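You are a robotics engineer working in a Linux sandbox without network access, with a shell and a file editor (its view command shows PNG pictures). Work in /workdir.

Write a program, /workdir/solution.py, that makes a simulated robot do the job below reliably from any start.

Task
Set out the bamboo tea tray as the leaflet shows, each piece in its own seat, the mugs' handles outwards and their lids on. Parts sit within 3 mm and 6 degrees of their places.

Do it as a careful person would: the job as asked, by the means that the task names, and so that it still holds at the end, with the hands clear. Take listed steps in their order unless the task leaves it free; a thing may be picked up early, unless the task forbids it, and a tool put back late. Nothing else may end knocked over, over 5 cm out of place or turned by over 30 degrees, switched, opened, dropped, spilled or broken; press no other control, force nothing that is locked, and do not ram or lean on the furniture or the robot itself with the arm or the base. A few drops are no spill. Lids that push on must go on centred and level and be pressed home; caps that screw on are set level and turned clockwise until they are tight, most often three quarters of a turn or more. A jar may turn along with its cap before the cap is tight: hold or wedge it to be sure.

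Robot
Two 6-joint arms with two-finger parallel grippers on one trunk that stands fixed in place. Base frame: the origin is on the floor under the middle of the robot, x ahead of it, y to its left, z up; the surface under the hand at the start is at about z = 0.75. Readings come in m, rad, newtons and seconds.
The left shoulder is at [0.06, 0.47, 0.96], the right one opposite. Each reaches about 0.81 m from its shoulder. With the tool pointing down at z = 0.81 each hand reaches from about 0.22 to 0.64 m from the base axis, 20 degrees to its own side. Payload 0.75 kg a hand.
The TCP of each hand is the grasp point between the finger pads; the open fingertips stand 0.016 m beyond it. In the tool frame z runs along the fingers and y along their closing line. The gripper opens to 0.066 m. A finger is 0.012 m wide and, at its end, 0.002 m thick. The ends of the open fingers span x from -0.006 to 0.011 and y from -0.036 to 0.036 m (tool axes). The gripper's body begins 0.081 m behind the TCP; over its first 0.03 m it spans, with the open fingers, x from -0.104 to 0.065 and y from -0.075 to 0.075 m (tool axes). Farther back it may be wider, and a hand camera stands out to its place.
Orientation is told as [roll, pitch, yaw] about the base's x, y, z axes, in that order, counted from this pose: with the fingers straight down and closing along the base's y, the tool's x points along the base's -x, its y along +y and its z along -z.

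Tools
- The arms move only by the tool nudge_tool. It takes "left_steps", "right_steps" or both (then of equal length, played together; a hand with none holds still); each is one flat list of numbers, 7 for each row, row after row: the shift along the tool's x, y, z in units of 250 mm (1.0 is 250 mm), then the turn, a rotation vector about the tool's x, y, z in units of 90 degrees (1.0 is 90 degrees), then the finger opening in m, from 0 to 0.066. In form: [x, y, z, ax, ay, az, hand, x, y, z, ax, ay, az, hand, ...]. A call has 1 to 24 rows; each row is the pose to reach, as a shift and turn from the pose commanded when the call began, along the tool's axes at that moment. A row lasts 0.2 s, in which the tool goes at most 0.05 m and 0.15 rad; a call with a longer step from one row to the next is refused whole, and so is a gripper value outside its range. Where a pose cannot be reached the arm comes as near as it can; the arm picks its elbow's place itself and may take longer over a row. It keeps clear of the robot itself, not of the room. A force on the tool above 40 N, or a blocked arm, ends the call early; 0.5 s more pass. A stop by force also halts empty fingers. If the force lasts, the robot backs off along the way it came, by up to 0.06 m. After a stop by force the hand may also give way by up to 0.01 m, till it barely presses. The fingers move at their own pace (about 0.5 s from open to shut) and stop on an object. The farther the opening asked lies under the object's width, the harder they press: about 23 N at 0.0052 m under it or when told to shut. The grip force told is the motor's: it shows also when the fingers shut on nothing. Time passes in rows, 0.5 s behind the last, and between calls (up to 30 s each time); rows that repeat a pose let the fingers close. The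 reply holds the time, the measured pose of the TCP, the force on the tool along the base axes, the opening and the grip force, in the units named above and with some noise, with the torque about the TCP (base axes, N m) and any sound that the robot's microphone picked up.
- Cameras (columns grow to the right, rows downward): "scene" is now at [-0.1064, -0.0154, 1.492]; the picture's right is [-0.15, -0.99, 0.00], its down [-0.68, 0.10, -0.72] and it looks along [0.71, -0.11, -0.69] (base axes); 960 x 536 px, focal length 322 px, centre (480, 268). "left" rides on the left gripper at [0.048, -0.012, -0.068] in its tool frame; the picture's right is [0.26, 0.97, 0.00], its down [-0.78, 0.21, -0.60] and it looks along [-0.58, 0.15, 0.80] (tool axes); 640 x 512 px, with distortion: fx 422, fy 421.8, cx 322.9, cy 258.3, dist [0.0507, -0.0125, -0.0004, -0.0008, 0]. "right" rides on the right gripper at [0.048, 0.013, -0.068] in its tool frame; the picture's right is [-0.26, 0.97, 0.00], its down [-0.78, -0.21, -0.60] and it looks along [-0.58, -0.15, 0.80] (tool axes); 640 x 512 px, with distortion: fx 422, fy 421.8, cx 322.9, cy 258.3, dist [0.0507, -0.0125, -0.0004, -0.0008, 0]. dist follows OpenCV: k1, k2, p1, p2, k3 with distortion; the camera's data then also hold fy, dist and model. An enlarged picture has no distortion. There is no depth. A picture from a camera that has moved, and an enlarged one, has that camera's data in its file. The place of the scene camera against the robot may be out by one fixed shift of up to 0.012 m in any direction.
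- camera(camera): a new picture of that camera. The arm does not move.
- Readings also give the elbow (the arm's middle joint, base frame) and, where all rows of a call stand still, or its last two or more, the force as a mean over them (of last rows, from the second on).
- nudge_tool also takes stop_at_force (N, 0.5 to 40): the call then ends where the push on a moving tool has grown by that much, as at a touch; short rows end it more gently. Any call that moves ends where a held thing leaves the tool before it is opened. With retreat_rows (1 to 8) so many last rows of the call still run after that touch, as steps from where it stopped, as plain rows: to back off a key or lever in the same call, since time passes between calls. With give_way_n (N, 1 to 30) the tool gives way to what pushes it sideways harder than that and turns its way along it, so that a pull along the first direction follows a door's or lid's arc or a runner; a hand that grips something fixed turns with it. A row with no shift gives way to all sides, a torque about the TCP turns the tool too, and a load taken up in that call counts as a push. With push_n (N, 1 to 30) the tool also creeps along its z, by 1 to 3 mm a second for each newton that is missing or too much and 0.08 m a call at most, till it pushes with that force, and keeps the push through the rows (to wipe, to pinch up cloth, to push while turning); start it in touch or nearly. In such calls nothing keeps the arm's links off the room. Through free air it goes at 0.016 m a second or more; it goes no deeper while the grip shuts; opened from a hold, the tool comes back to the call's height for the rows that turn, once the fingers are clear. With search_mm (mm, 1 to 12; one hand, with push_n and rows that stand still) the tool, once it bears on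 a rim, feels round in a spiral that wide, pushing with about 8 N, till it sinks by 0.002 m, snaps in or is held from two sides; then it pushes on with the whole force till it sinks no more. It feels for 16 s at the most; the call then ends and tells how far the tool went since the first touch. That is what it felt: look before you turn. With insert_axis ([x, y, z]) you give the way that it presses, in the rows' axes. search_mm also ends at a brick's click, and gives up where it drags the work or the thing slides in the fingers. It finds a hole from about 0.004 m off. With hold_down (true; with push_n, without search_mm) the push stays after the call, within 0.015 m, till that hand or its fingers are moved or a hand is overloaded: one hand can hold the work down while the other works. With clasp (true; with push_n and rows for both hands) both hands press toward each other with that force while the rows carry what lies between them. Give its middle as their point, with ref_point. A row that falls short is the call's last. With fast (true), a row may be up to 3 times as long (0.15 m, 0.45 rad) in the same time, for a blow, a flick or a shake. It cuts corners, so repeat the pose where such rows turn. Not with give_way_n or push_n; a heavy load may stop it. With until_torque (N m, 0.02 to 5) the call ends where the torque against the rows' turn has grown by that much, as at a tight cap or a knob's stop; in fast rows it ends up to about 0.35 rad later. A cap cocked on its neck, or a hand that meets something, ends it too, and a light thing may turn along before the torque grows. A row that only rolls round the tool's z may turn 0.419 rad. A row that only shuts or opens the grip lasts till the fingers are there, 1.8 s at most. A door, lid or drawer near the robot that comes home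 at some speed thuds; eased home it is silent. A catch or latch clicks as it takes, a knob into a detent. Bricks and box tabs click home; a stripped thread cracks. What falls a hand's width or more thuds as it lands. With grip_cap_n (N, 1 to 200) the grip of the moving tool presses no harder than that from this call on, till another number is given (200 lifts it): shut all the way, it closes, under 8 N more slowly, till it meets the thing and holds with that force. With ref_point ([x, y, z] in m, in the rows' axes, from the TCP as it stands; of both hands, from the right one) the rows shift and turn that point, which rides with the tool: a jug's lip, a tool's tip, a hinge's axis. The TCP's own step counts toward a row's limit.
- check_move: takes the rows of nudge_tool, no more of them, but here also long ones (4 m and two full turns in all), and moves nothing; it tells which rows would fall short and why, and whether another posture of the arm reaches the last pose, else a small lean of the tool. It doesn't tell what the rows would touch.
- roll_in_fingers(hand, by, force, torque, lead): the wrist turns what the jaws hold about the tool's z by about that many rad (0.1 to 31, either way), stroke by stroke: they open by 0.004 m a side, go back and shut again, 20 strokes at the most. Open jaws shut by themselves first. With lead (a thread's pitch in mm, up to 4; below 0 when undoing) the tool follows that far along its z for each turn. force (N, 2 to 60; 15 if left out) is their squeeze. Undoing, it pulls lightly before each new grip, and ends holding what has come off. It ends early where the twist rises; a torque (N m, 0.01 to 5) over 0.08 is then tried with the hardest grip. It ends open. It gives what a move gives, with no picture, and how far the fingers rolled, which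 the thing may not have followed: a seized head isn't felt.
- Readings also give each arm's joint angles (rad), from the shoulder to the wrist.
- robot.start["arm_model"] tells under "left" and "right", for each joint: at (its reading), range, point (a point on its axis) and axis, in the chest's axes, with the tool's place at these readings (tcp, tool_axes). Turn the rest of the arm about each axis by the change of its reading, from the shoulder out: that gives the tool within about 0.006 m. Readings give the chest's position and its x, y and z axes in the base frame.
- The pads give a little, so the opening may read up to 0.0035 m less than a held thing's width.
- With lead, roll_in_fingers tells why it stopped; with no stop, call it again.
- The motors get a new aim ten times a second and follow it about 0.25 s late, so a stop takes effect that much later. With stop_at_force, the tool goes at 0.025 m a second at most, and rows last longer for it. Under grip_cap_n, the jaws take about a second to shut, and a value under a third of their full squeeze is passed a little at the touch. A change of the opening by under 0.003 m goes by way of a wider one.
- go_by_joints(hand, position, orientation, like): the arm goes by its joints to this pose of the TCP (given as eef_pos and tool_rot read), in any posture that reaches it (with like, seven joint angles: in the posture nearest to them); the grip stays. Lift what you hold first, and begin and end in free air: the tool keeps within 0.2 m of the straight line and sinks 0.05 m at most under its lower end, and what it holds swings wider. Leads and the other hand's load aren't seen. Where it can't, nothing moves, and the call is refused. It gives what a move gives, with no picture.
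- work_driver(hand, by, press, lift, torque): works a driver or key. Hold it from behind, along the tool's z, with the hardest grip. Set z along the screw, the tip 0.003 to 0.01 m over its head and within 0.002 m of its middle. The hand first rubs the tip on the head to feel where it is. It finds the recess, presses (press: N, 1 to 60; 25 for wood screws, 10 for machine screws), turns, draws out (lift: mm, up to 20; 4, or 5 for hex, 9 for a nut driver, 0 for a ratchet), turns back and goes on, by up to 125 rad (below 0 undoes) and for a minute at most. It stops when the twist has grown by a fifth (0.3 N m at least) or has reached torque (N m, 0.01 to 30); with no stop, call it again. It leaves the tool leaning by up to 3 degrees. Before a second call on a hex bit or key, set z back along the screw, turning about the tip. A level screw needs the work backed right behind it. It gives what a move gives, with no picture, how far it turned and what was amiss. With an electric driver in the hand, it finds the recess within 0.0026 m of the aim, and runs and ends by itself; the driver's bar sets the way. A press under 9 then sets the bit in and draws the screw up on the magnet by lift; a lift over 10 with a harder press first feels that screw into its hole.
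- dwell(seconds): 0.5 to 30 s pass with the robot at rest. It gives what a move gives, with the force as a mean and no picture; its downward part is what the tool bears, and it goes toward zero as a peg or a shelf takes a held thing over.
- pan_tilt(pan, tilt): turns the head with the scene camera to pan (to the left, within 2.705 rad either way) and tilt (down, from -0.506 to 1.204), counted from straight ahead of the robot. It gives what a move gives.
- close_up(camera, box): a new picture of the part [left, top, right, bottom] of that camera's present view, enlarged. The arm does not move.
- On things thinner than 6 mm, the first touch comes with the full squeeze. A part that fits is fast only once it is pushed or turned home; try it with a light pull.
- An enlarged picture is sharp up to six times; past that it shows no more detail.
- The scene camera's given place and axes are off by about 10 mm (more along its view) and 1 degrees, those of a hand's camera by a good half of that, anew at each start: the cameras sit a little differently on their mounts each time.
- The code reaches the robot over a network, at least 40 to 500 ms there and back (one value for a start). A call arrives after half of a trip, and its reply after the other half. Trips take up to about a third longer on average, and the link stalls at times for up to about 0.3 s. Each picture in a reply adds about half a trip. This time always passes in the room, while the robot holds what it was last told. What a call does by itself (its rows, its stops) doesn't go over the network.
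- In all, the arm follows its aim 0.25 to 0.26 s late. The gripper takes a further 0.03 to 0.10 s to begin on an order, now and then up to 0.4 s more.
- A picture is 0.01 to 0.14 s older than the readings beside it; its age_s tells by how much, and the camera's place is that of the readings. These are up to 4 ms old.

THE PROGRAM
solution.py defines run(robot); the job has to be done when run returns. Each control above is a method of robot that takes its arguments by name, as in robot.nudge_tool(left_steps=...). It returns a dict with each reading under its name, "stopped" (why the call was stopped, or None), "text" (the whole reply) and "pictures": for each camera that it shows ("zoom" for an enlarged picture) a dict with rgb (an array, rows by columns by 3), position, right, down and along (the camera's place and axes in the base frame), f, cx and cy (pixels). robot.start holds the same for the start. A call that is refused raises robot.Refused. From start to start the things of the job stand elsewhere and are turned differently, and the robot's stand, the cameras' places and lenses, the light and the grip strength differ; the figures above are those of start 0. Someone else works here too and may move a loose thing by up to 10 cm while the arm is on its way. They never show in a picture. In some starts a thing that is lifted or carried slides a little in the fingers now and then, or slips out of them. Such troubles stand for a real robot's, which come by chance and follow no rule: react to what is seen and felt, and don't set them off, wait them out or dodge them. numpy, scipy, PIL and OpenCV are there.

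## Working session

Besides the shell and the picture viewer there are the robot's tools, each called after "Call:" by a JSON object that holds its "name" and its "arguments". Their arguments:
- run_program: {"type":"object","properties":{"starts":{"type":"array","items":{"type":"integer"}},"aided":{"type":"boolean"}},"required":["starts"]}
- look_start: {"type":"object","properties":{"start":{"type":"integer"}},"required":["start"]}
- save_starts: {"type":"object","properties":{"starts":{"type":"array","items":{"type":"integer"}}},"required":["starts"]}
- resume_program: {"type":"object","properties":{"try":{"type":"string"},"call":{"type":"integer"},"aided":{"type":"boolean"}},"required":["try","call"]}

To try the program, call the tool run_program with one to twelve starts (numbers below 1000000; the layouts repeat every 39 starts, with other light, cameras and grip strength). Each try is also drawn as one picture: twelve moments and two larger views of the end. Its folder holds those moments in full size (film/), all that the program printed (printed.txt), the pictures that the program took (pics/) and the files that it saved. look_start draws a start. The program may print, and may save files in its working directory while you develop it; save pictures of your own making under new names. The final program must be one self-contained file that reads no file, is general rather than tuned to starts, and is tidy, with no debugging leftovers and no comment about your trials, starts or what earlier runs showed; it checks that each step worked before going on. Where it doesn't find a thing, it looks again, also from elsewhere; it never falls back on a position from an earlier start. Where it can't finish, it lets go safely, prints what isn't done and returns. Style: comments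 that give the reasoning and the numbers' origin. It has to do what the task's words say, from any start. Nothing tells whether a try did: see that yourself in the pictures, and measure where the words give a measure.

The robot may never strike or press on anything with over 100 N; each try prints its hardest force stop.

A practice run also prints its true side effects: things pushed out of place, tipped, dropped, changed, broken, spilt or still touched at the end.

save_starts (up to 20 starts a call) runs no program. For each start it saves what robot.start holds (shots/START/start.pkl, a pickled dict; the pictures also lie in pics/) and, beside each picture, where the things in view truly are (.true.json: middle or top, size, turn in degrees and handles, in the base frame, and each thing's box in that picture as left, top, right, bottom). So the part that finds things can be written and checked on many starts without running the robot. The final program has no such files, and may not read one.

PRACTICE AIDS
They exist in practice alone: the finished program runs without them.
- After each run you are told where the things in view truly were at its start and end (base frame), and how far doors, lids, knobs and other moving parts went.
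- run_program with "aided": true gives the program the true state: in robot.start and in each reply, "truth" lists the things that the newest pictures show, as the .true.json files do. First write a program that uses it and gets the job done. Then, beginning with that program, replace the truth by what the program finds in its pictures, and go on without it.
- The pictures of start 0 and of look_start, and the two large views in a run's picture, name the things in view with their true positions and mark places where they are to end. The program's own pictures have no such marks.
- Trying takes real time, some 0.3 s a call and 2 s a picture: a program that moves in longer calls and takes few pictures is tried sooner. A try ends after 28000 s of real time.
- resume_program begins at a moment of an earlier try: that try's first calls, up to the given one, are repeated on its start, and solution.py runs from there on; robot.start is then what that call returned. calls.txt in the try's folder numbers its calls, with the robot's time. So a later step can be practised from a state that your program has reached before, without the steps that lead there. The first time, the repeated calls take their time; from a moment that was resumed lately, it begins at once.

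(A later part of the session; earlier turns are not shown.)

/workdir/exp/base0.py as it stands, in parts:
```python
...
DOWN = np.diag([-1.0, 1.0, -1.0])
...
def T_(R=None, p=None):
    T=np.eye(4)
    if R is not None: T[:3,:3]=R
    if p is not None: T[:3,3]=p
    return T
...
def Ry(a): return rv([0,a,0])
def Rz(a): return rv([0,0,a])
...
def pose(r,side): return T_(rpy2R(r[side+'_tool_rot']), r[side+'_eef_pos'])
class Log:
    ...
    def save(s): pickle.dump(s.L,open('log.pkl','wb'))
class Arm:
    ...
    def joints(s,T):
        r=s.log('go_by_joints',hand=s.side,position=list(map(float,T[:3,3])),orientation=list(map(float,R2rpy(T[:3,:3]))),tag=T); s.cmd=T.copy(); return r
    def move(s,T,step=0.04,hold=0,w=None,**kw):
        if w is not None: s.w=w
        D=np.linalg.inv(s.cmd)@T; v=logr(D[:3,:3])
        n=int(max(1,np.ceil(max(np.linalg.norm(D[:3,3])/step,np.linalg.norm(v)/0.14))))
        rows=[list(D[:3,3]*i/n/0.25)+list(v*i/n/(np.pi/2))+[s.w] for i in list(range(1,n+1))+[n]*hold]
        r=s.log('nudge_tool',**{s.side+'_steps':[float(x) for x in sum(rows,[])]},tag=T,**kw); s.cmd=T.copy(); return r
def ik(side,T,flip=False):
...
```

```bash
cd /workdir; sed -i 's/tag=T,/tag=T.copy(),/; s/tag=T); s.cmd/tag=T.copy()); s.cmd/' exp/base0.py; cat > tmp/a.py <<'E'
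exec(open('exp/base0.py').read())
np.set_printoptions(precision=1,suppress=True,linewidth=160)
L=pickle.load(open('runs/003_start2/log.pkl','rb'))
q0=None
for n,kw,r,dt in L[2:]:
    if n=='go_by_joints': C=kw['tag'].copy()
    if n=='nudge_tool': C=C@T_(None,np.array(kw['right_steps'][-7:-4])*.25)
    qc=ik('right',C)
    if 'right_eef_pos' not in r: continue
    qm=ik('right',pose(r,'right'))
    if q0 is None:q0=qc
    print(r['time'],((qc-q0)*1000)[[0,1,2,4]],'meas',((qm-q0)*1000)[[0,1,2,4]],'err',((qm-qc)*1000)[[0,1,2,4,5]])
E
python3 tmp/a.py
```

```text
3.5 [0. 0. 0. 0.] meas [ 2.7  5.2 -6.6  8.5] err [ 2.7  5.2 -6.6  8.5  2.6]
4.5 [-18.   22.  -31.2   9.2] meas [-15.   25.8 -11.9   8. ] err [ 3.   3.8 19.4 -1.2  2.8]
5.5 [-19.7  24.3 -34.4  10.2] meas [-17.6  27.7 -14.4   6.4] err [ 2.1  3.5 20.1 -3.8  3.9]
6.5 [-21.5  26.5 -37.7  11.2] meas [-18.4  30.7 -20.4   6.6] err [ 3.1  4.2 17.2 -4.5  4.9]
7.6 [-23.3  28.8 -40.9  12.1] meas [-19.3  35.1 -26.    7.9] err [ 4.   6.3 14.9 -4.3  5.8]
8.6 [-21.5  26.5 -37.7  11.2] meas [-19.8  35.6 -27.5   8.8] err [ 1.7  9.1 10.2 -2.4  3.5]
9.6 [-19.7  24.3 -34.4  10.2] meas [-20.   36.3 -28.7   9.4] err [-0.2 12.   5.7 -0.8  1.5]
10.6 [-18.   22.  -31.2   9.2] meas [-20.   36.3 -28.7   9.4] err [-2.  14.3  2.5  0.2 -0.2]
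11.6 [-16.2  19.8 -28.1   8.3] meas [-20.   35.9 -27.8   8.9] err [-3.8 16.1  0.3  0.6 -2. ]
12.6 [-14.4  17.6 -24.9   7.3] meas [-16.1  35.7 -26.2   9. ] err [-1.7 18.1 -1.3  1.6 -1.8]
13.8 [-12.6  15.3 -21.7   6.4] meas [-15.1  35.5 -24.6   8.8] err [-2.5 20.2 -2.9  2.4 -2.8]
14.8 [-10.9  13.1 -18.6   5.4] meas [-14.3  36.2 -23.4   9.9] err [-3.5 23.  -4.9  4.4 -3.8]
15.8 [ -9.1  10.9 -15.4   4.5] meas [-12.6  36.1 -21.7   8.9] err [-3.6 25.2 -6.2  4.4 -3.9]
16.8 [-5.5  6.5 -9.2  2.7] meas [ -9.1  35.9 -14.2   9.4] err [-3.6 29.4 -5.   6.7 -4. ]
17.8 [-1.8  2.2 -3.1  0.9] meas [-4.2 35.7 -8.4  7.4] err [-2.4 33.5 -5.3  6.5 -2.8]
18.8 [ 1.8 -2.2  3.  -0.9] meas [-2.2 35.8 -3.6  7.5] err [-4.  37.9 -6.7  8.4 -4.5]
19.8 [ 16.9  23.9 -33.9  10. ] meas [ 11.7  34.3 -15.7   4.7] err [-5.2 10.5 18.1 -5.3 -5.6]
20.8 [ 18.4  26.5 -37.6  11.2] meas [ 13.3  35.6 -19.9   7.6] err [-5.2  9.1 17.7 -3.5 -5.5]
21.8 [ 19.9  29.1 -41.4  12.3] meas [ 16.8  34.7 -23.4   7.9] err [-3.1  5.5 18.1 -4.4 -3.2]
22.8 [ 21.4  31.8 -45.3  13.5] meas [ 17.9  35.2 -26.5   8.2] err [-3.5  3.4 18.7 -5.3 -3.8]
23.8 [ 19.9  29.1 -41.4  12.3] meas [ 18.5  35.2 -27.2   8.3] err [-1.4  6.1 14.2 -4.1 -1.6]
24.8 [ 18.4  26.5 -37.6  11.2] meas [ 18.5  35.6 -28.4   9.1] err [ 0.1  9.1  9.2 -2.1 -0.1]
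25.8 [ 16.9  23.9 -33.9  10. ] meas [ 18.5  35.6 -28.2   8.8] err [ 1.6 11.8  5.7 -1.2  1.4]
26.9 [ 15.5  21.2 -30.1   8.9] meas [ 18.2  35.6 -27.8   8.4] err [ 2.7 14.4  2.3 -0.4  2.5]
27.9 [ 14.   18.6 -26.4   7.8] meas [ 16.1  36.3 -28.5  10.6] err [ 2.2 17.7 -2.1  2.8  3. ]
28.9 [ 12.5  16.  -22.6   6.7] meas [ 14.3  35.9 -27.5  10. ] err [ 1.9 19.9 -4.9  3.4  2.7]
29.9 [ 11.   13.4 -18.9   5.5] meas [ 11.3  36.8 -26.4  10.9] err [ 0.3 23.4 -7.5  5.3  2.1]
30.9 [  9.5  10.8 -15.2   4.5] meas [ 11.8  37.2 -23.2  11.6] err [ 2.3 26.4 -8.   7.2  4.2]
31.9 [ 6.4  5.6 -7.9  2.3] meas [  8.4  35.1 -12.    8.7] err [ 1.9 29.5 -4.1  6.5  3.6]
32.9 [ 3.4  0.4 -0.6  0.2] meas [ 4.7 33.7 -5.5  6.5] err [ 1.3 33.3 -4.9  6.3  2.9]
33.9 [ 0.3 -4.7  6.7 -1.9] meas [ 2.7 34.9 -1.3  6.9] err [ 2.4 39.6 -8.   8.8  2. ]
35.0 [  0.3  -8.9 -21.1  30. ] meas [ 2.2 29.  -4.8 24. ] err [ 1.9 37.9 16.3 -5.9  3.4]
36.0 [  0.3  -9.3 -23.9  33.2] meas [  2.3  28.6 -11.6  32. ] err [ 2.1 37.9 12.3 -1.2  3.6]
37.0 [  0.3  -9.6 -26.8  36.4] meas [  2.   27.8 -12.4  32.9] err [ 1.8 37.4 14.4 -3.5  3.2]
38.0 [  0.3 -10.  -29.7  39.6] meas [  2.1  27.  -13.3  34.6] err [ 1.8 36.9 16.3 -5.   3.2]
39.1 [  0.3  -9.6 -26.8  36.4] meas [  1.9  27.4 -15.6  36.5] err [ 1.6 37.  11.1  0.1  3. ]
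40.1 [  0.3  -9.3 -23.9  33.2] meas [  2.   25.8 -14.7  34.4] err [ 1.7 35.1  9.2  1.2  3.2]
41.1 [  0.3  -8.9 -21.1  30. ] meas [  2.6  25.1 -15.5  35.8] err [ 2.4 34.1  5.6  5.8  3.9]
42.2 [  0.3  -8.5 -18.2  26.8] meas [  1.8  25.2 -16.   35.3] err [ 1.5 33.8  2.3  8.5  2.8]
43.2 [  0.3  -8.2 -15.4  23.6] meas [  2.2  24.8 -15.5  31.1] err [ 1.9 32.9 -0.   7.6  3.5]
44.2 [  0.3  -7.8 -12.6  20.4] meas [  2.7  24.6 -15.3  29.1] err [ 2.4 32.4 -2.6  8.7  4.1]
45.2 [ 0.3 -7.4 -9.8 17.2] meas [  1.   24.4 -15.   25.4] err [ 0.7 31.7 -5.2  8.2  2.3]
46.3 [ 0.3 -7.  -7.  14. ] meas [  1.1  23.7 -12.4  20.6] err [ 0.8 30.6 -5.4  6.6  2.5]
47.3 [ 0.3 -6.1 -1.5  7.6] meas [ 1.5 23.  -3.7 12.6] err [ 1.2 29.1 -2.2  5.   2.9]
48.3 [ 0.3 -5.2  3.9  1.3] meas [ 1.1 22.6  2.   7.3] err [ 0.8 27.8 -2.   6.1  2.5]
49.2 [ 0.3 -4.3  9.4 -5.1] meas [ 0.8 22.3  3.9  2. ] err [ 0.5 26.6 -5.4  7.1  2.2]
51.1 [ 0.3 -4.3  9.4 -5.1] meas [ 1.1 23.1  4.5  2.2] err [ 0.8 27.4 -4.8  7.3  2.6]
56.9 [ 0.3 -4.3  9.4 -5.1] meas [ 0.1 20.7  9.7 -0.6] err [-0.2 24.9  0.4  4.5  1.6]
```

```bash
cd /workdir; cat >> exp/base0.py <<'E'
def proj(pic,P):
    d=np.asarray(P)-pic['position']; z=d@pic['along']
    return np.array([pic['cx']+pic['f']*(d@pic['right'])/z, pic['cy']+pic['f']*(d@pic['down'])/z])
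def zoom(log,cam,pic,P,k,tag=None):
    h,w=pic['rgb'].shape[:2]; u,v=proj(pic,P); a,b=w/k/2,h/k/2
    u=np.clip(u,a,w-a); v=np.clip(v,b,h-b)
    return log('close_up',camera=cam,box=[int(u-a),int(v-b),int(u+a),int(v+b)],tag=tag)
def tool(p,yaw=0,tilt=0,az=0):
    return T_(Rz(az)@Ry(-tilt)@Rz(yaw-az)@DOWN,p)
def look(P,d,yaw,tilt=0,az=None,side='right'):
    T=tool([0,0,0],yaw,tilt,yaw if az is None else az)
    a=T[:3,:3]@[-0.58,-0.15 if side=='right' else 0.15,0.8]
    T[:3,3]=np.asarray(P)-a*d
    return T
E
cat exp/base0.py > solution.py; cat >> solution.py <<'E'
def run(robot):
    t0=time.time(); print('t0',t0)
    np.set_printoptions(precision=4,suppress=True,linewidth=160)
    log=Log(robot); L=Arm(log,'left'); R=Arm(log,'right')
    th=robot.start['truth']; print(len(th))
    c=np.array(th[0]['centre']); rad=np.radians
    PL=T_(DOWN,[0.2,0.55,1.1]); PR=T_(DOWN,[0.2,-0.62,1.1])
    L.joints(PL); R.joints(PR)
    log('pan_tilt',pan=float(np.arctan2(c[1],c[0]+0.1)),tilt=0.85)
    sc=log('camera',camera='scene')['pictures']['scene']
    for d in [(0,0.07,0),(0,-0.07,0),(0.38,-0.16,0.14),(0.05,-0.31,0),(-0.09,-0.31,0),(0.08,0.32,0),(-0.08,0.32,0)]:
        zoom(log,'scene',sc,c+d,6)
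    def go(a,T):
        try: a.joints(T); return True
        except robot.Refused as e: print('refused',e); return False
    for a,s,P in ((R,1,PR),(L,-1,PL)):
        for d,yaw,tilt,off in [(0.22,0,0,0),(0.2,45,0,0),(0.2,80,0,0),(0.22,50,-25,0),(0.15,20,20,0),(0.12,40,0,0.05),(0.2,-40,0,0),(0.14,60,25,0.03)]:
            if go(a,look(c+[off,0,0],d,s*rad(yaw),rad(tilt),side=a.side)): log('camera',camera=a.side)
        if s==1:
            go(a,look(c,0.08,s*rad(40),0,side=a.side))
            for w in (0.04,0.02,0.01,0.0,0.066):
                a.move(a.cmd,w=w,hold=3); log('camera',camera=a.side)
            for d,dist,yaw in [((0.1,-0.317,0.02),0.1,0),((0.1,-0.317,0.02),0.1,70),((-0.055,-0.25,0.02),0.08,10),((-0.055,-0.25,0.02),0.08,80),((-0.12,-0.3,0.05),0.09,20),((0.08,0.125,0.02),0.08,55)]:
                if go(a,look(c+d,dist,rad(yaw),0,side=a.side)): log('camera',camera=a.side)
        else:
            for t in th[1:5]:
                for yaw in (0,-70):
                    if go(a,look(t['centre'],0.13,rad(yaw),0,side=a.side)): log('camera',camera=a.side)
        a.joints(PL if s<0 else PR)
    # gripper shape
    for yaw,tilt in [(0,0),(90,0),(90,45),(0,-40),(45,0)]:
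        T=tool([0.33,-0.15,0.95],rad(yaw),rad(tilt),rad(yaw))
        if go(R,T): zoom(log,'scene',sc,T[:3,3]-0.08*T[:3,2],2.2)
    log.save(); print('t1',time.time())
E
```

```text
(no output)
```

Call:
{"name": "run_program", "arguments": {"starts": [2,9,18], "aided": true}}

```text
start 2: the program ran to its end; ended at 104 s after 87 calls; force stops 0; side effects: none; picture: runs/004_start2/film.png
truly, at the start (base frame, m): bamboo tea tray middle [0.44, -0.045, 0.77], turned -90.0 degrees; infuser mug middle [0.552, 0.428, 0.793], turned -165.0 degrees; tea infuser middle [0.436, 0.192, 0.79], turned 170.0 degrees; wooden mug lid middle [0.274, 0.374, 0.772], turned 15.0 degrees; tray spoon middle [0.355, 0.272, 0.771], turned -90.0 degrees; infuser mug middle [0.548, 0.192, 0.801], turned 90.0 degrees; tea infuser middle [0.419, 0.434, 0.782], turned -5.0 degrees; wooden mug lid middle [0.325, 0.196, 0.772], turned -90.0 degrees; tray spoon middle [0.548, 0.339, 0.764], turned 98.0 degrees; tea organiser middle [0.54, -0.362, 0.778], turned -90.0 degrees; divider middle [0.385, -0.272, 0.784], turned -90.0 degrees; milk portion middle [0.238, -0.105, 0.763], turned 81.0 degrees; divider middle [0.385, -0.322, 0.784], turned -90.0 degrees; milk portion middle [0.294, -0.54, 0.763], turned -146.0 degrees; breakfast tea carton middle [0.465, -0.362, 0.79], turned -90.0 degrees; masala tea carton middle [0.465, -0.44, 0.79], turned -90.0 degrees
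truly, at the end (base frame, m): bamboo tea tray middle [0.44, -0.045, 0.77], turned -90.0 degrees; infuser mug middle [0.552, 0.428, 0.793], turned -165.0 degrees; tea infuser middle [0.436, 0.192, 0.79], turned 170.0 degrees; wooden mug lid middle [0.274, 0.374, 0.772], turned 15.0 degrees; tray spoon middle [0.355, 0.272, 0.771], turned -90.0 degrees; infuser mug middle [0.548, 0.192, 0.801], turned 90.0 degrees; tea infuser middle [0.419, 0.434, 0.782], turned -5.0 degrees; wooden mug lid middle [0.325, 0.196, 0.772], turned -90.0 degrees; tray spoon middle [0.548, 0.339, 0.764], turned 98.0 degrees; tea organiser middle [0.54, -0.362, 0.778], turned -90.0 degrees; divider middle [0.385, -0.272, 0.784], turned -90.0 degrees; milk portion middle [0.238, -0.105, 0.763], turned 81.0 degrees; divider middle [0.385, -0.322, 0.784], turned -90.0 degrees; milk portion middle [0.294, -0.54, 0.763], turned -146.0 degrees; breakfast tea carton middle [0.465, -0.362, 0.79], turned -90.0 degrees; masala tea carton middle [0.465, -0.44, 0.79], turned -90.0 degrees
t0 1797877924.1906831
16
refused it found no way there; nothing moved
refused it found no way there; nothing moved
refused it found no way there; nothing moved
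refused it found no way there; nothing moved
refused it found no way there; nothing moved
refused it found no way there; nothing moved
refused it found no way there; nothing moved
t1 1797878098.6753352

start 9: the program ran to its end; ended at 76 s after 87 calls; force stops 0; side effects: none; picture: runs/004_start9/film.png
truly, at the start (base frame, m): bamboo tea tray middle [0.44, -0.045, 0.77], turned -90.0 degrees; infuser mug middle [0.546, 0.348, 0.801], turned 0.0 degrees; tea infuser middle [0.427, 0.348, 0.79], turned -90.0 degrees; wooden mug lid middle [0.325, 0.348, 0.772], turned -90.0 degrees; tray spoon middle [0.355, 0.272, 0.771], turned -90.0 degrees; infuser mug middle [0.638, 0.198, 0.796], turned -75.0 degrees; tea infuser middle [0.291, 0.471, 0.782], turned 150.0 degrees; wooden mug lid middle [0.261, 0.091, 0.764], turned -10.0 degrees; tray spoon middle [0.463, 0.439, 0.756], turned 64.0 degrees; tea organiser middle [0.54, -0.362, 0.778], turned -90.0 degrees; divider middle [0.385, -0.272, 0.784], turned -90.0 degrees; milk portion middle [0.385, -0.38, 0.771], turned -90.0 degrees; divider middle [0.385, -0.322, 0.784], turned -90.0 degrees; milk portion middle [0.294, -0.513, 0.767], turned 3.0 degrees; breakfast tea carton middle [0.597, -0.216, 0.782], turned 129.0 degrees; masala tea carton middle [0.465, -0.44, 0.79], turned -90.0 degrees
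truly, at the end (base frame, m): bamboo tea tray middle [0.44, -0.045, 0.77], turned -90.0 degrees; infuser mug middle [0.546, 0.348, 0.801], turned 0.0 degrees; tea infuser middle [0.427, 0.348, 0.79], turned -90.0 degrees; wooden mug lid middle [0.325, 0.348, 0.772], turned -90.0 degrees; tray spoon middle [0.355, 0.272, 0.771], turned -90.0 degrees; infuser mug middle [0.638, 0.198, 0.796], turned -75.0 degrees; tea infuser middle [0.291, 0.471, 0.782], turned 150.0 degrees; wooden mug lid middle [0.261, 0.091, 0.764], turned -10.0 degrees; tray spoon middle [0.463, 0.439, 0.756], turned 64.0 degrees; tea organiser middle [0.54, -0.362, 0.778], turned -90.0 degrees; divider middle [0.385, -0.272, 0.784], turned -90.0 degrees; milk portion middle [0.385, -0.38, 0.771], turned -90.0 degrees; divider middle [0.385, -0.322, 0.784], turned -90.0 degrees; milk portion middle [0.294, -0.513, 0.767], turned 3.0 degrees; breakfast tea carton middle [0.597, -0.216, 0.782], turned 129.0 degrees; masala tea carton middle [0.465, -0.44, 0.79], turned -90.0 degrees
t0 1797877924.152956
16
refused it found no way there; nothing moved
refused it found no way there; nothing moved
refused it found no way there; nothing moved
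refused it found no way there; nothing moved
refused it found no way there; nothing moved
refused it found no way there; nothing moved
refused it found no way there; nothing moved
t1 1797878077.1150436

start 18: the program ran to its end; ended at 84 s after 89 calls; force stops 0; side effects: none; picture: runs/004_start18/film.png
truly, at the start (base frame, m): bamboo tea tray middle [0.44, 0.005, 0.77], turned -90.0 degrees; infuser mug middle [0.546, 0.398, 0.801], turned 0.0 degrees; tea infuser middle [0.567, 0.53, 0.782], turned 168.0 degrees; wooden mug lid middle [0.305, 0.43, 0.772], turned 115.0 degrees; tray spoon middle [0.307, 0.245, 0.764], turned 91.0 degrees; infuser mug middle [0.546, 0.246, 0.801], turned 0.0 degrees; tea infuser middle [0.405, 0.41, 0.79], turned -70.0 degrees; wooden mug lid middle [0.244, 0.084, 0.764], turned -51.0 degrees; tray spoon middle [0.515, 0.322, 0.771], turned -90.0 degrees; tea organiser middle [0.641, -0.078, 0.77], turned -71.0 degrees; divider middle [0.385, -0.222, 0.784], turned -90.0 degrees; milk portion middle [0.28, -0.156, 0.763], turned -103.0 degrees; divider middle [0.385, -0.272, 0.784], turned -90.0 degrees; milk portion middle [0.301, -0.498, 0.763], turned 168.0 degrees; breakfast tea carton middle [0.465, -0.312, 0.79], turned -90.0 degrees; masala tea carton middle [0.465, -0.39, 0.79], turned -90.0 degrees
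truly, at the end (base frame, m): bamboo tea tray middle [0.44, 0.005, 0.77], turned -90.0 degrees; infuser mug middle [0.546, 0.398, 0.801], turned 0.0 degrees; tea infuser middle [0.567, 0.53, 0.782], turned 168.0 degrees; wooden mug lid middle [0.305, 0.43, 0.772], turned 115.0 degrees; tray spoon middle [0.307, 0.245, 0.764], turned 91.0 degrees; infuser mug middle [0.546, 0.246, 0.801], turned 0.0 degrees; tea infuser middle [0.405, 0.41, 0.79], turned -70.0 degrees; wooden mug lid middle [0.244, 0.084, 0.764], turned -51.0 degrees; tray spoon middle [0.515, 0.322, 0.771], turned -90.0 degrees; tea organiser middle [0.641, -0.078, 0.77], turned -71.0 degrees; divider middle [0.385, -0.222, 0.784], turned -90.0 degrees; milk portion middle [0.28, -0.156, 0.763], turned -103.0 degrees; divider middle [0.385, -0.272, 0.784], turned -90.0 degrees; milk portion middle [0.301, -0.498, 0.763], turned 168.0 degrees; breakfast tea carton middle [0.464, -0.326, 0.791], turned -96.0 degrees; masala tea carton middle [0.465, -0.39, 0.79], turned -90.0 degrees
t0 1797877924.2029383
16
refused it found no way there; nothing moved
refused it found no way there; nothing moved
refused it found no way there; nothing moved
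refused it found no way there; nothing moved
refused it found no way there; nothing moved
t1 1797878086.580309
```

```bash
cd /workdir; ls runs; ls runs/*start9/pics | grep png | tr '\n' ' '
```

```text
002_start0
003_start2
004_start18
004_start2
004_start9
000_left.png 000_right.png 000_scene.png 005_scene.png 006_zoom.png 007_zoom.png 008_zoom.png 009_zoom.png 010_zoom.png 011_zoom.png 012_zoom.png 014_right.png 017_right.png 019_right.png 022_right.png 025_right.png 028_right.png 032_right.png 034_right.png 036_right.png 038_right.png 041_right.png 043_right.png 045_right.png 048_right.png 050_right.png 052_right.png 058_left.png 060_left.png 064_left.png 068_left.png 070_left.png 073_left.png 075_left.png 077_left.png 080_left.png 082_left.png 084_left.png 087_left.png 090_zoom.png 093_zoom.png 095_zoom.png 097_zoom.png 100_zoom.png 
```

```bash
cd /workdir; cat > exp/mont.py <<'E'
import sys,cv2,numpy as np,os
out,cols,w=sys.argv[1],int(sys.argv[2]),int(sys.argv[3]); ims=[]
for f in sys.argv[4:]:
    im=cv2.imread(f); im=cv2.resize(im,(w,int(im.shape[0]*w/im.shape[1])),interpolation=cv2.INTER_AREA)
    cv2.putText(im,os.path.basename(f)[:-4],(4,14),0,0.45,(0,255,255),1); ims.append(im)
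h=max(i.shape[0] for i in ims); ims=[np.pad(i,((0,h-i.shape[0]),(0,0),(0,0))) for i in ims]
while len(ims)%cols: ims.append(ims[0]*0)
cv2.imwrite(out,np.vstack([np.hstack(ims[i:i+cols]) for i in range(0,len(ims),cols)]))
E
python3 exp/mont.py tmp/a.png 4 440 runs/004_start2/pics/0[1-5]*_right.png;  python3 exp/mont.py tmp/b.png 2 800 runs/004_start2/pics/09*_zoom.png runs/004_start2/pics/1*_zoom.png; python3 exp/mont.py tmp/c.png 4 440 runs/004_start2/pics/0[5-9]*_left.png
```

```text
(no output)
```

View /workdir/tmp/a.png

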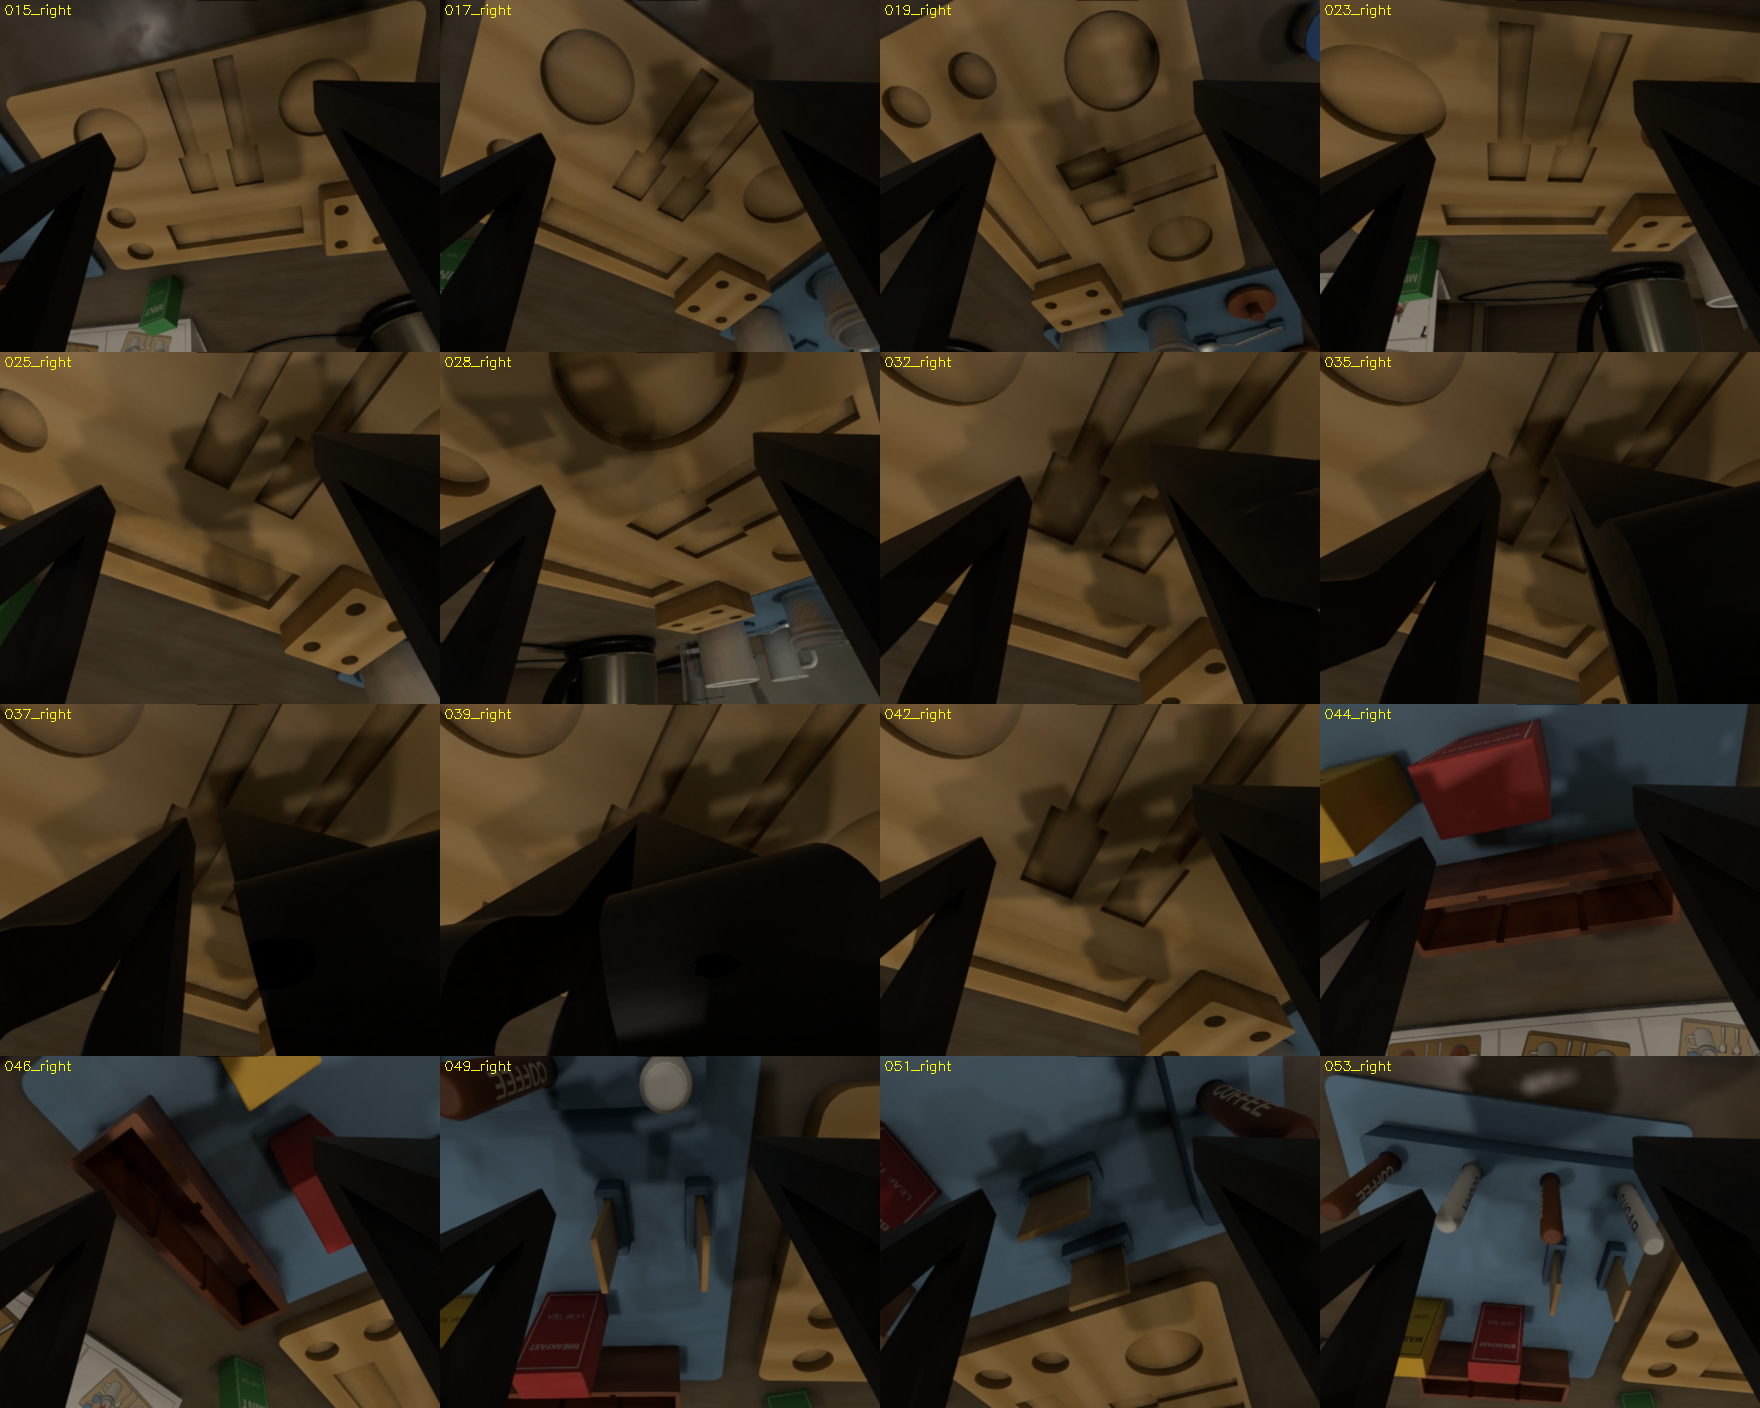

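View /workdir/tmp/b.png

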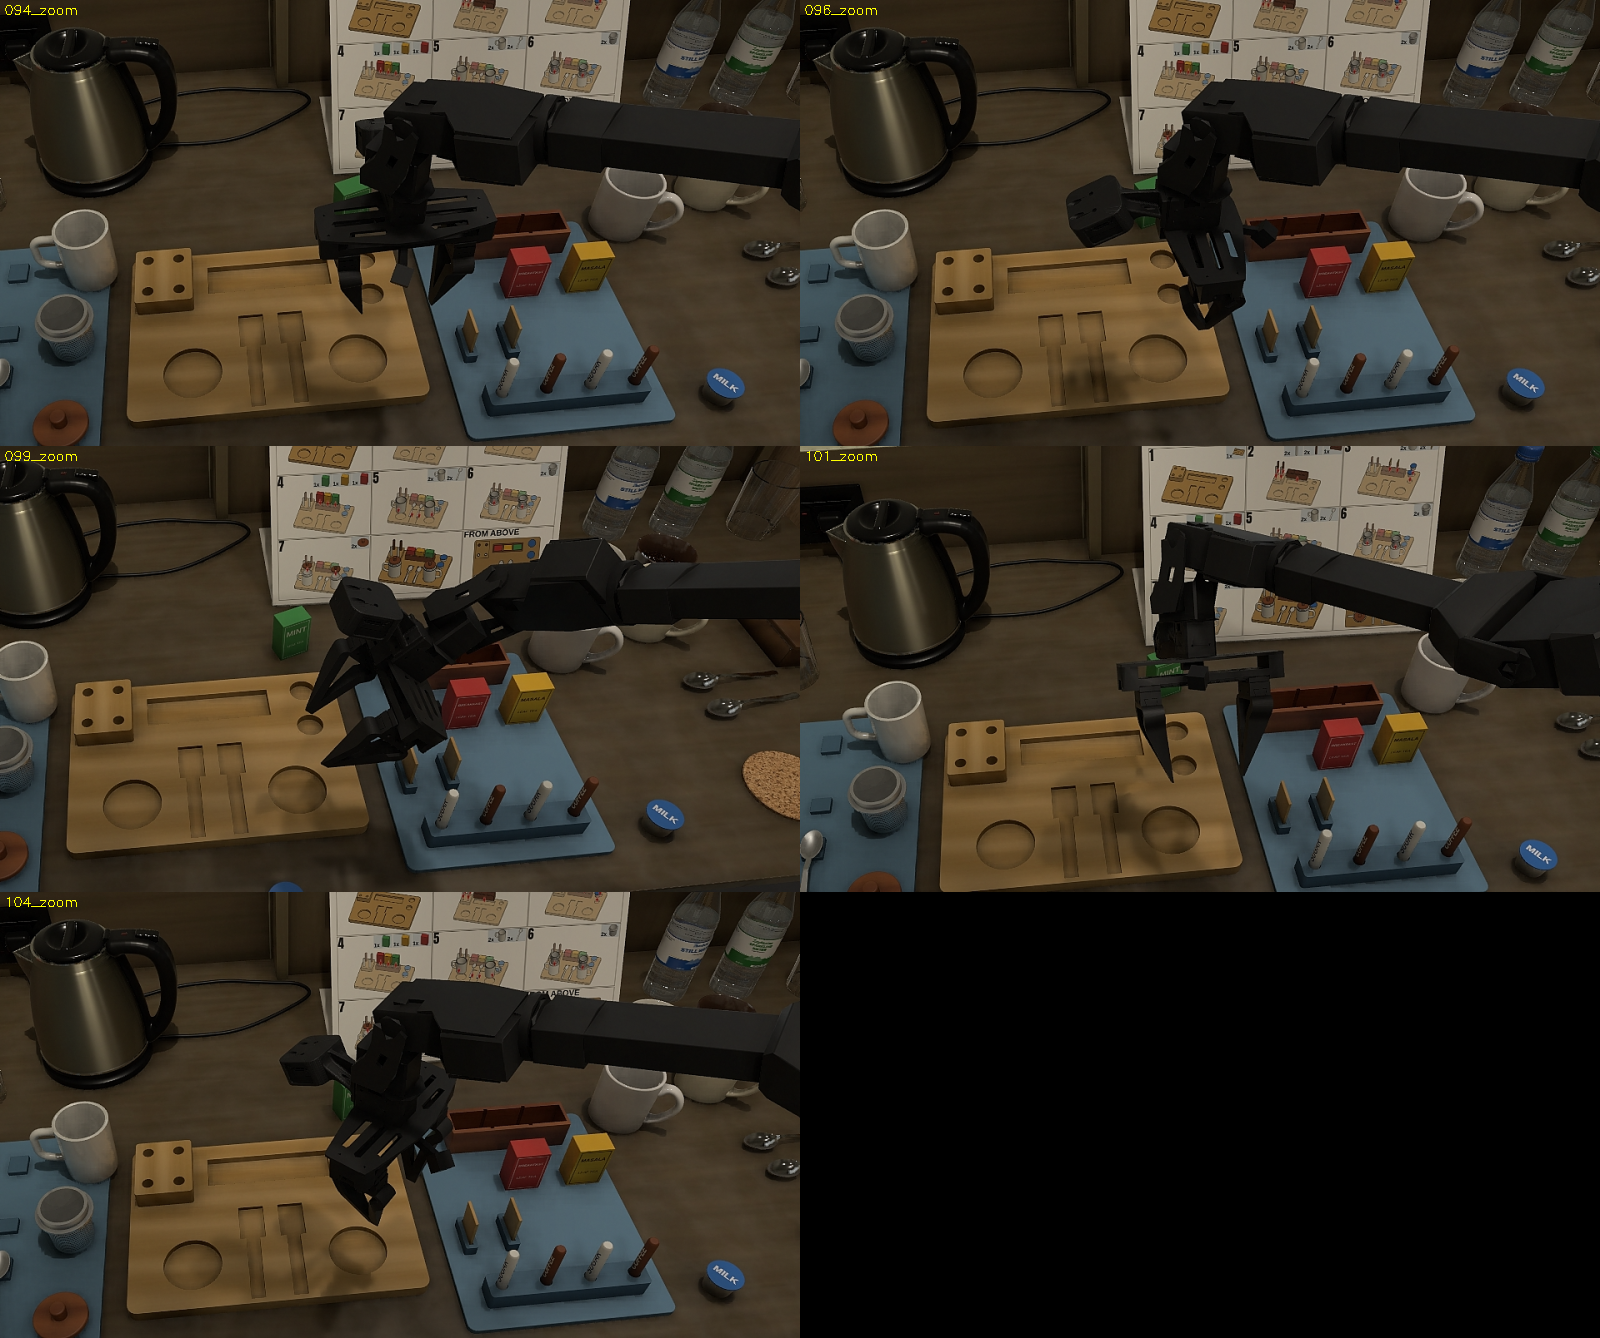

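View /workdir/tmp/c.png

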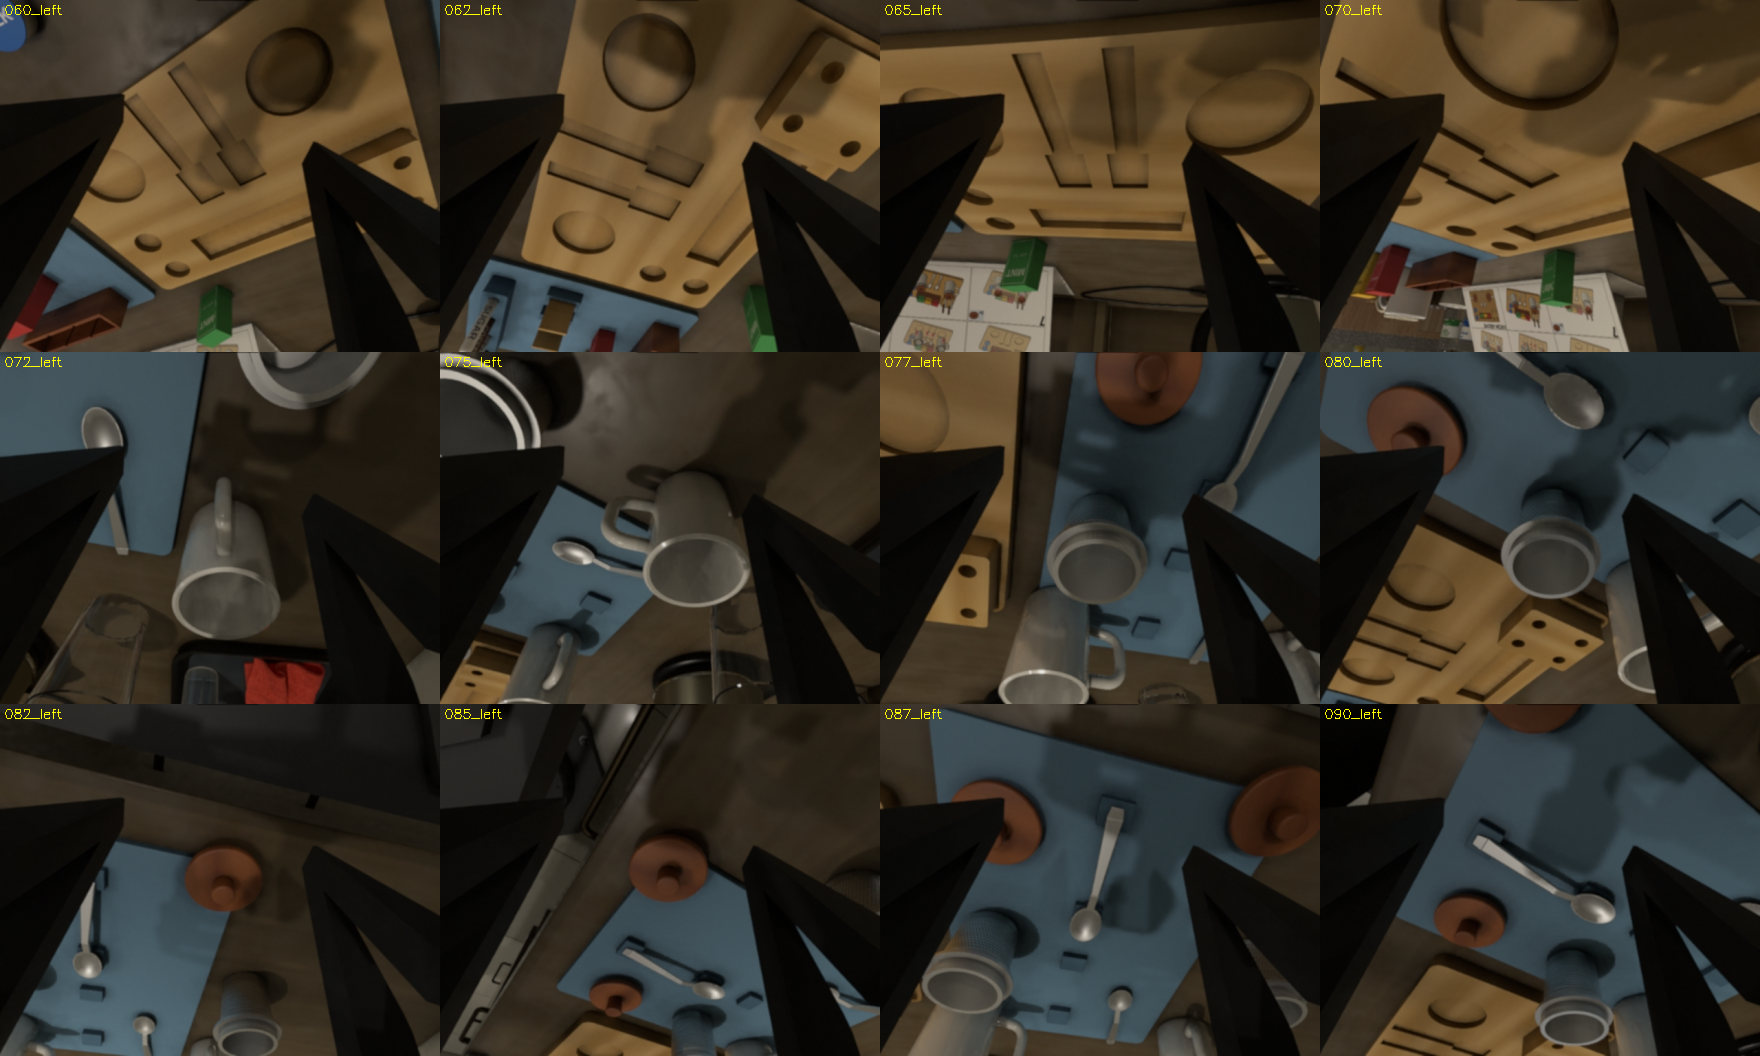

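View /workdir/runs/004_start2/pics/008_zoom.png

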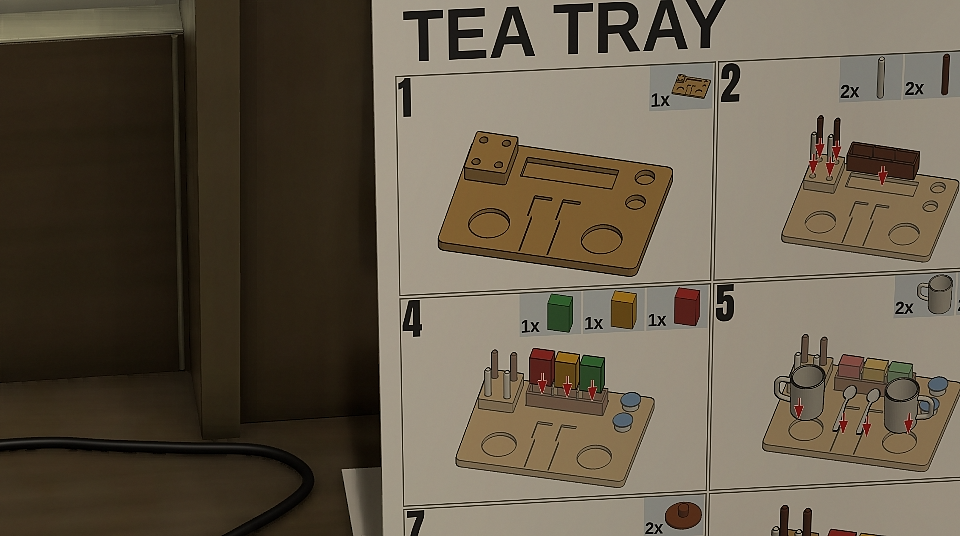

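```bash
cd /workdir; ls runs/004_start2/pics | grep png | head -12| tr '\n' ' '; cat runs/004_start2/pics/006_zoom.json; cat > exp/crop.py <<'E'
import sys,cv2,numpy as np
# crop.py out scale gain file:x0,y0,x1,y1 ...
out,k,g=sys.argv[1],float(sys.argv[2]),float(sys.argv[3]); ims=[]
for a in sys.argv[4:]:
    f,b=a.split(':'); x0,y0,x1,y1=map(int,b.split(','))
    im=cv2.imread(f)[y0:y1,x0:x1]; im=(255*np.clip(im/255*g,0,1)**0.8).astype(np.uint8)
    ims.append(cv2.resize(im,None,fx=k,fy=k,interpolation=cv2.INTER_CUBIC))
rows=[[]]
for i in ims:
    if sum(j.shape[1] for j in rows[-1])+i.shape[1]>1700 and rows[-1]: rows.append([])
    rows[-1].append(i)
R=[]
for r in rows:
    h=max(i.shape[0] for i in r); R.append(np.hstack([np.pad(i,((0,h-i.shape[0]),(0,0),(0,0))) for i in r]))
w=max(r.shape[1] for r in R)
cv2.imwrite(out,np.vstack([np.pad(r,((0,0),(0,w-r.shape[1]),(0,0))) for r in R]))
E
python3 exp/mont.py tmp/a.png 2 800 runs/004_start2/pics/{006,007,009,010,011,012}_zoom.png
```

```text
000_left.png 000_right.png 000_scene.png 005_scene.png 006_zoom.png 007_zoom.png 008_zoom.png 009_zoom.png 010_zoom.png 011_zoom.png 012_zoom.png 015_right.png {"position": [-0.1113, -0.0081, 1.4835], "right": [-0.0842, -0.9964, 0.0], "down": [-0.749, 0.0633, -0.6595], "along": [0.6572, -0.0555, -0.7517], "f": 2445.4, "cx": 702.0, "cy": 109.0, "age_s": 0.021}
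```

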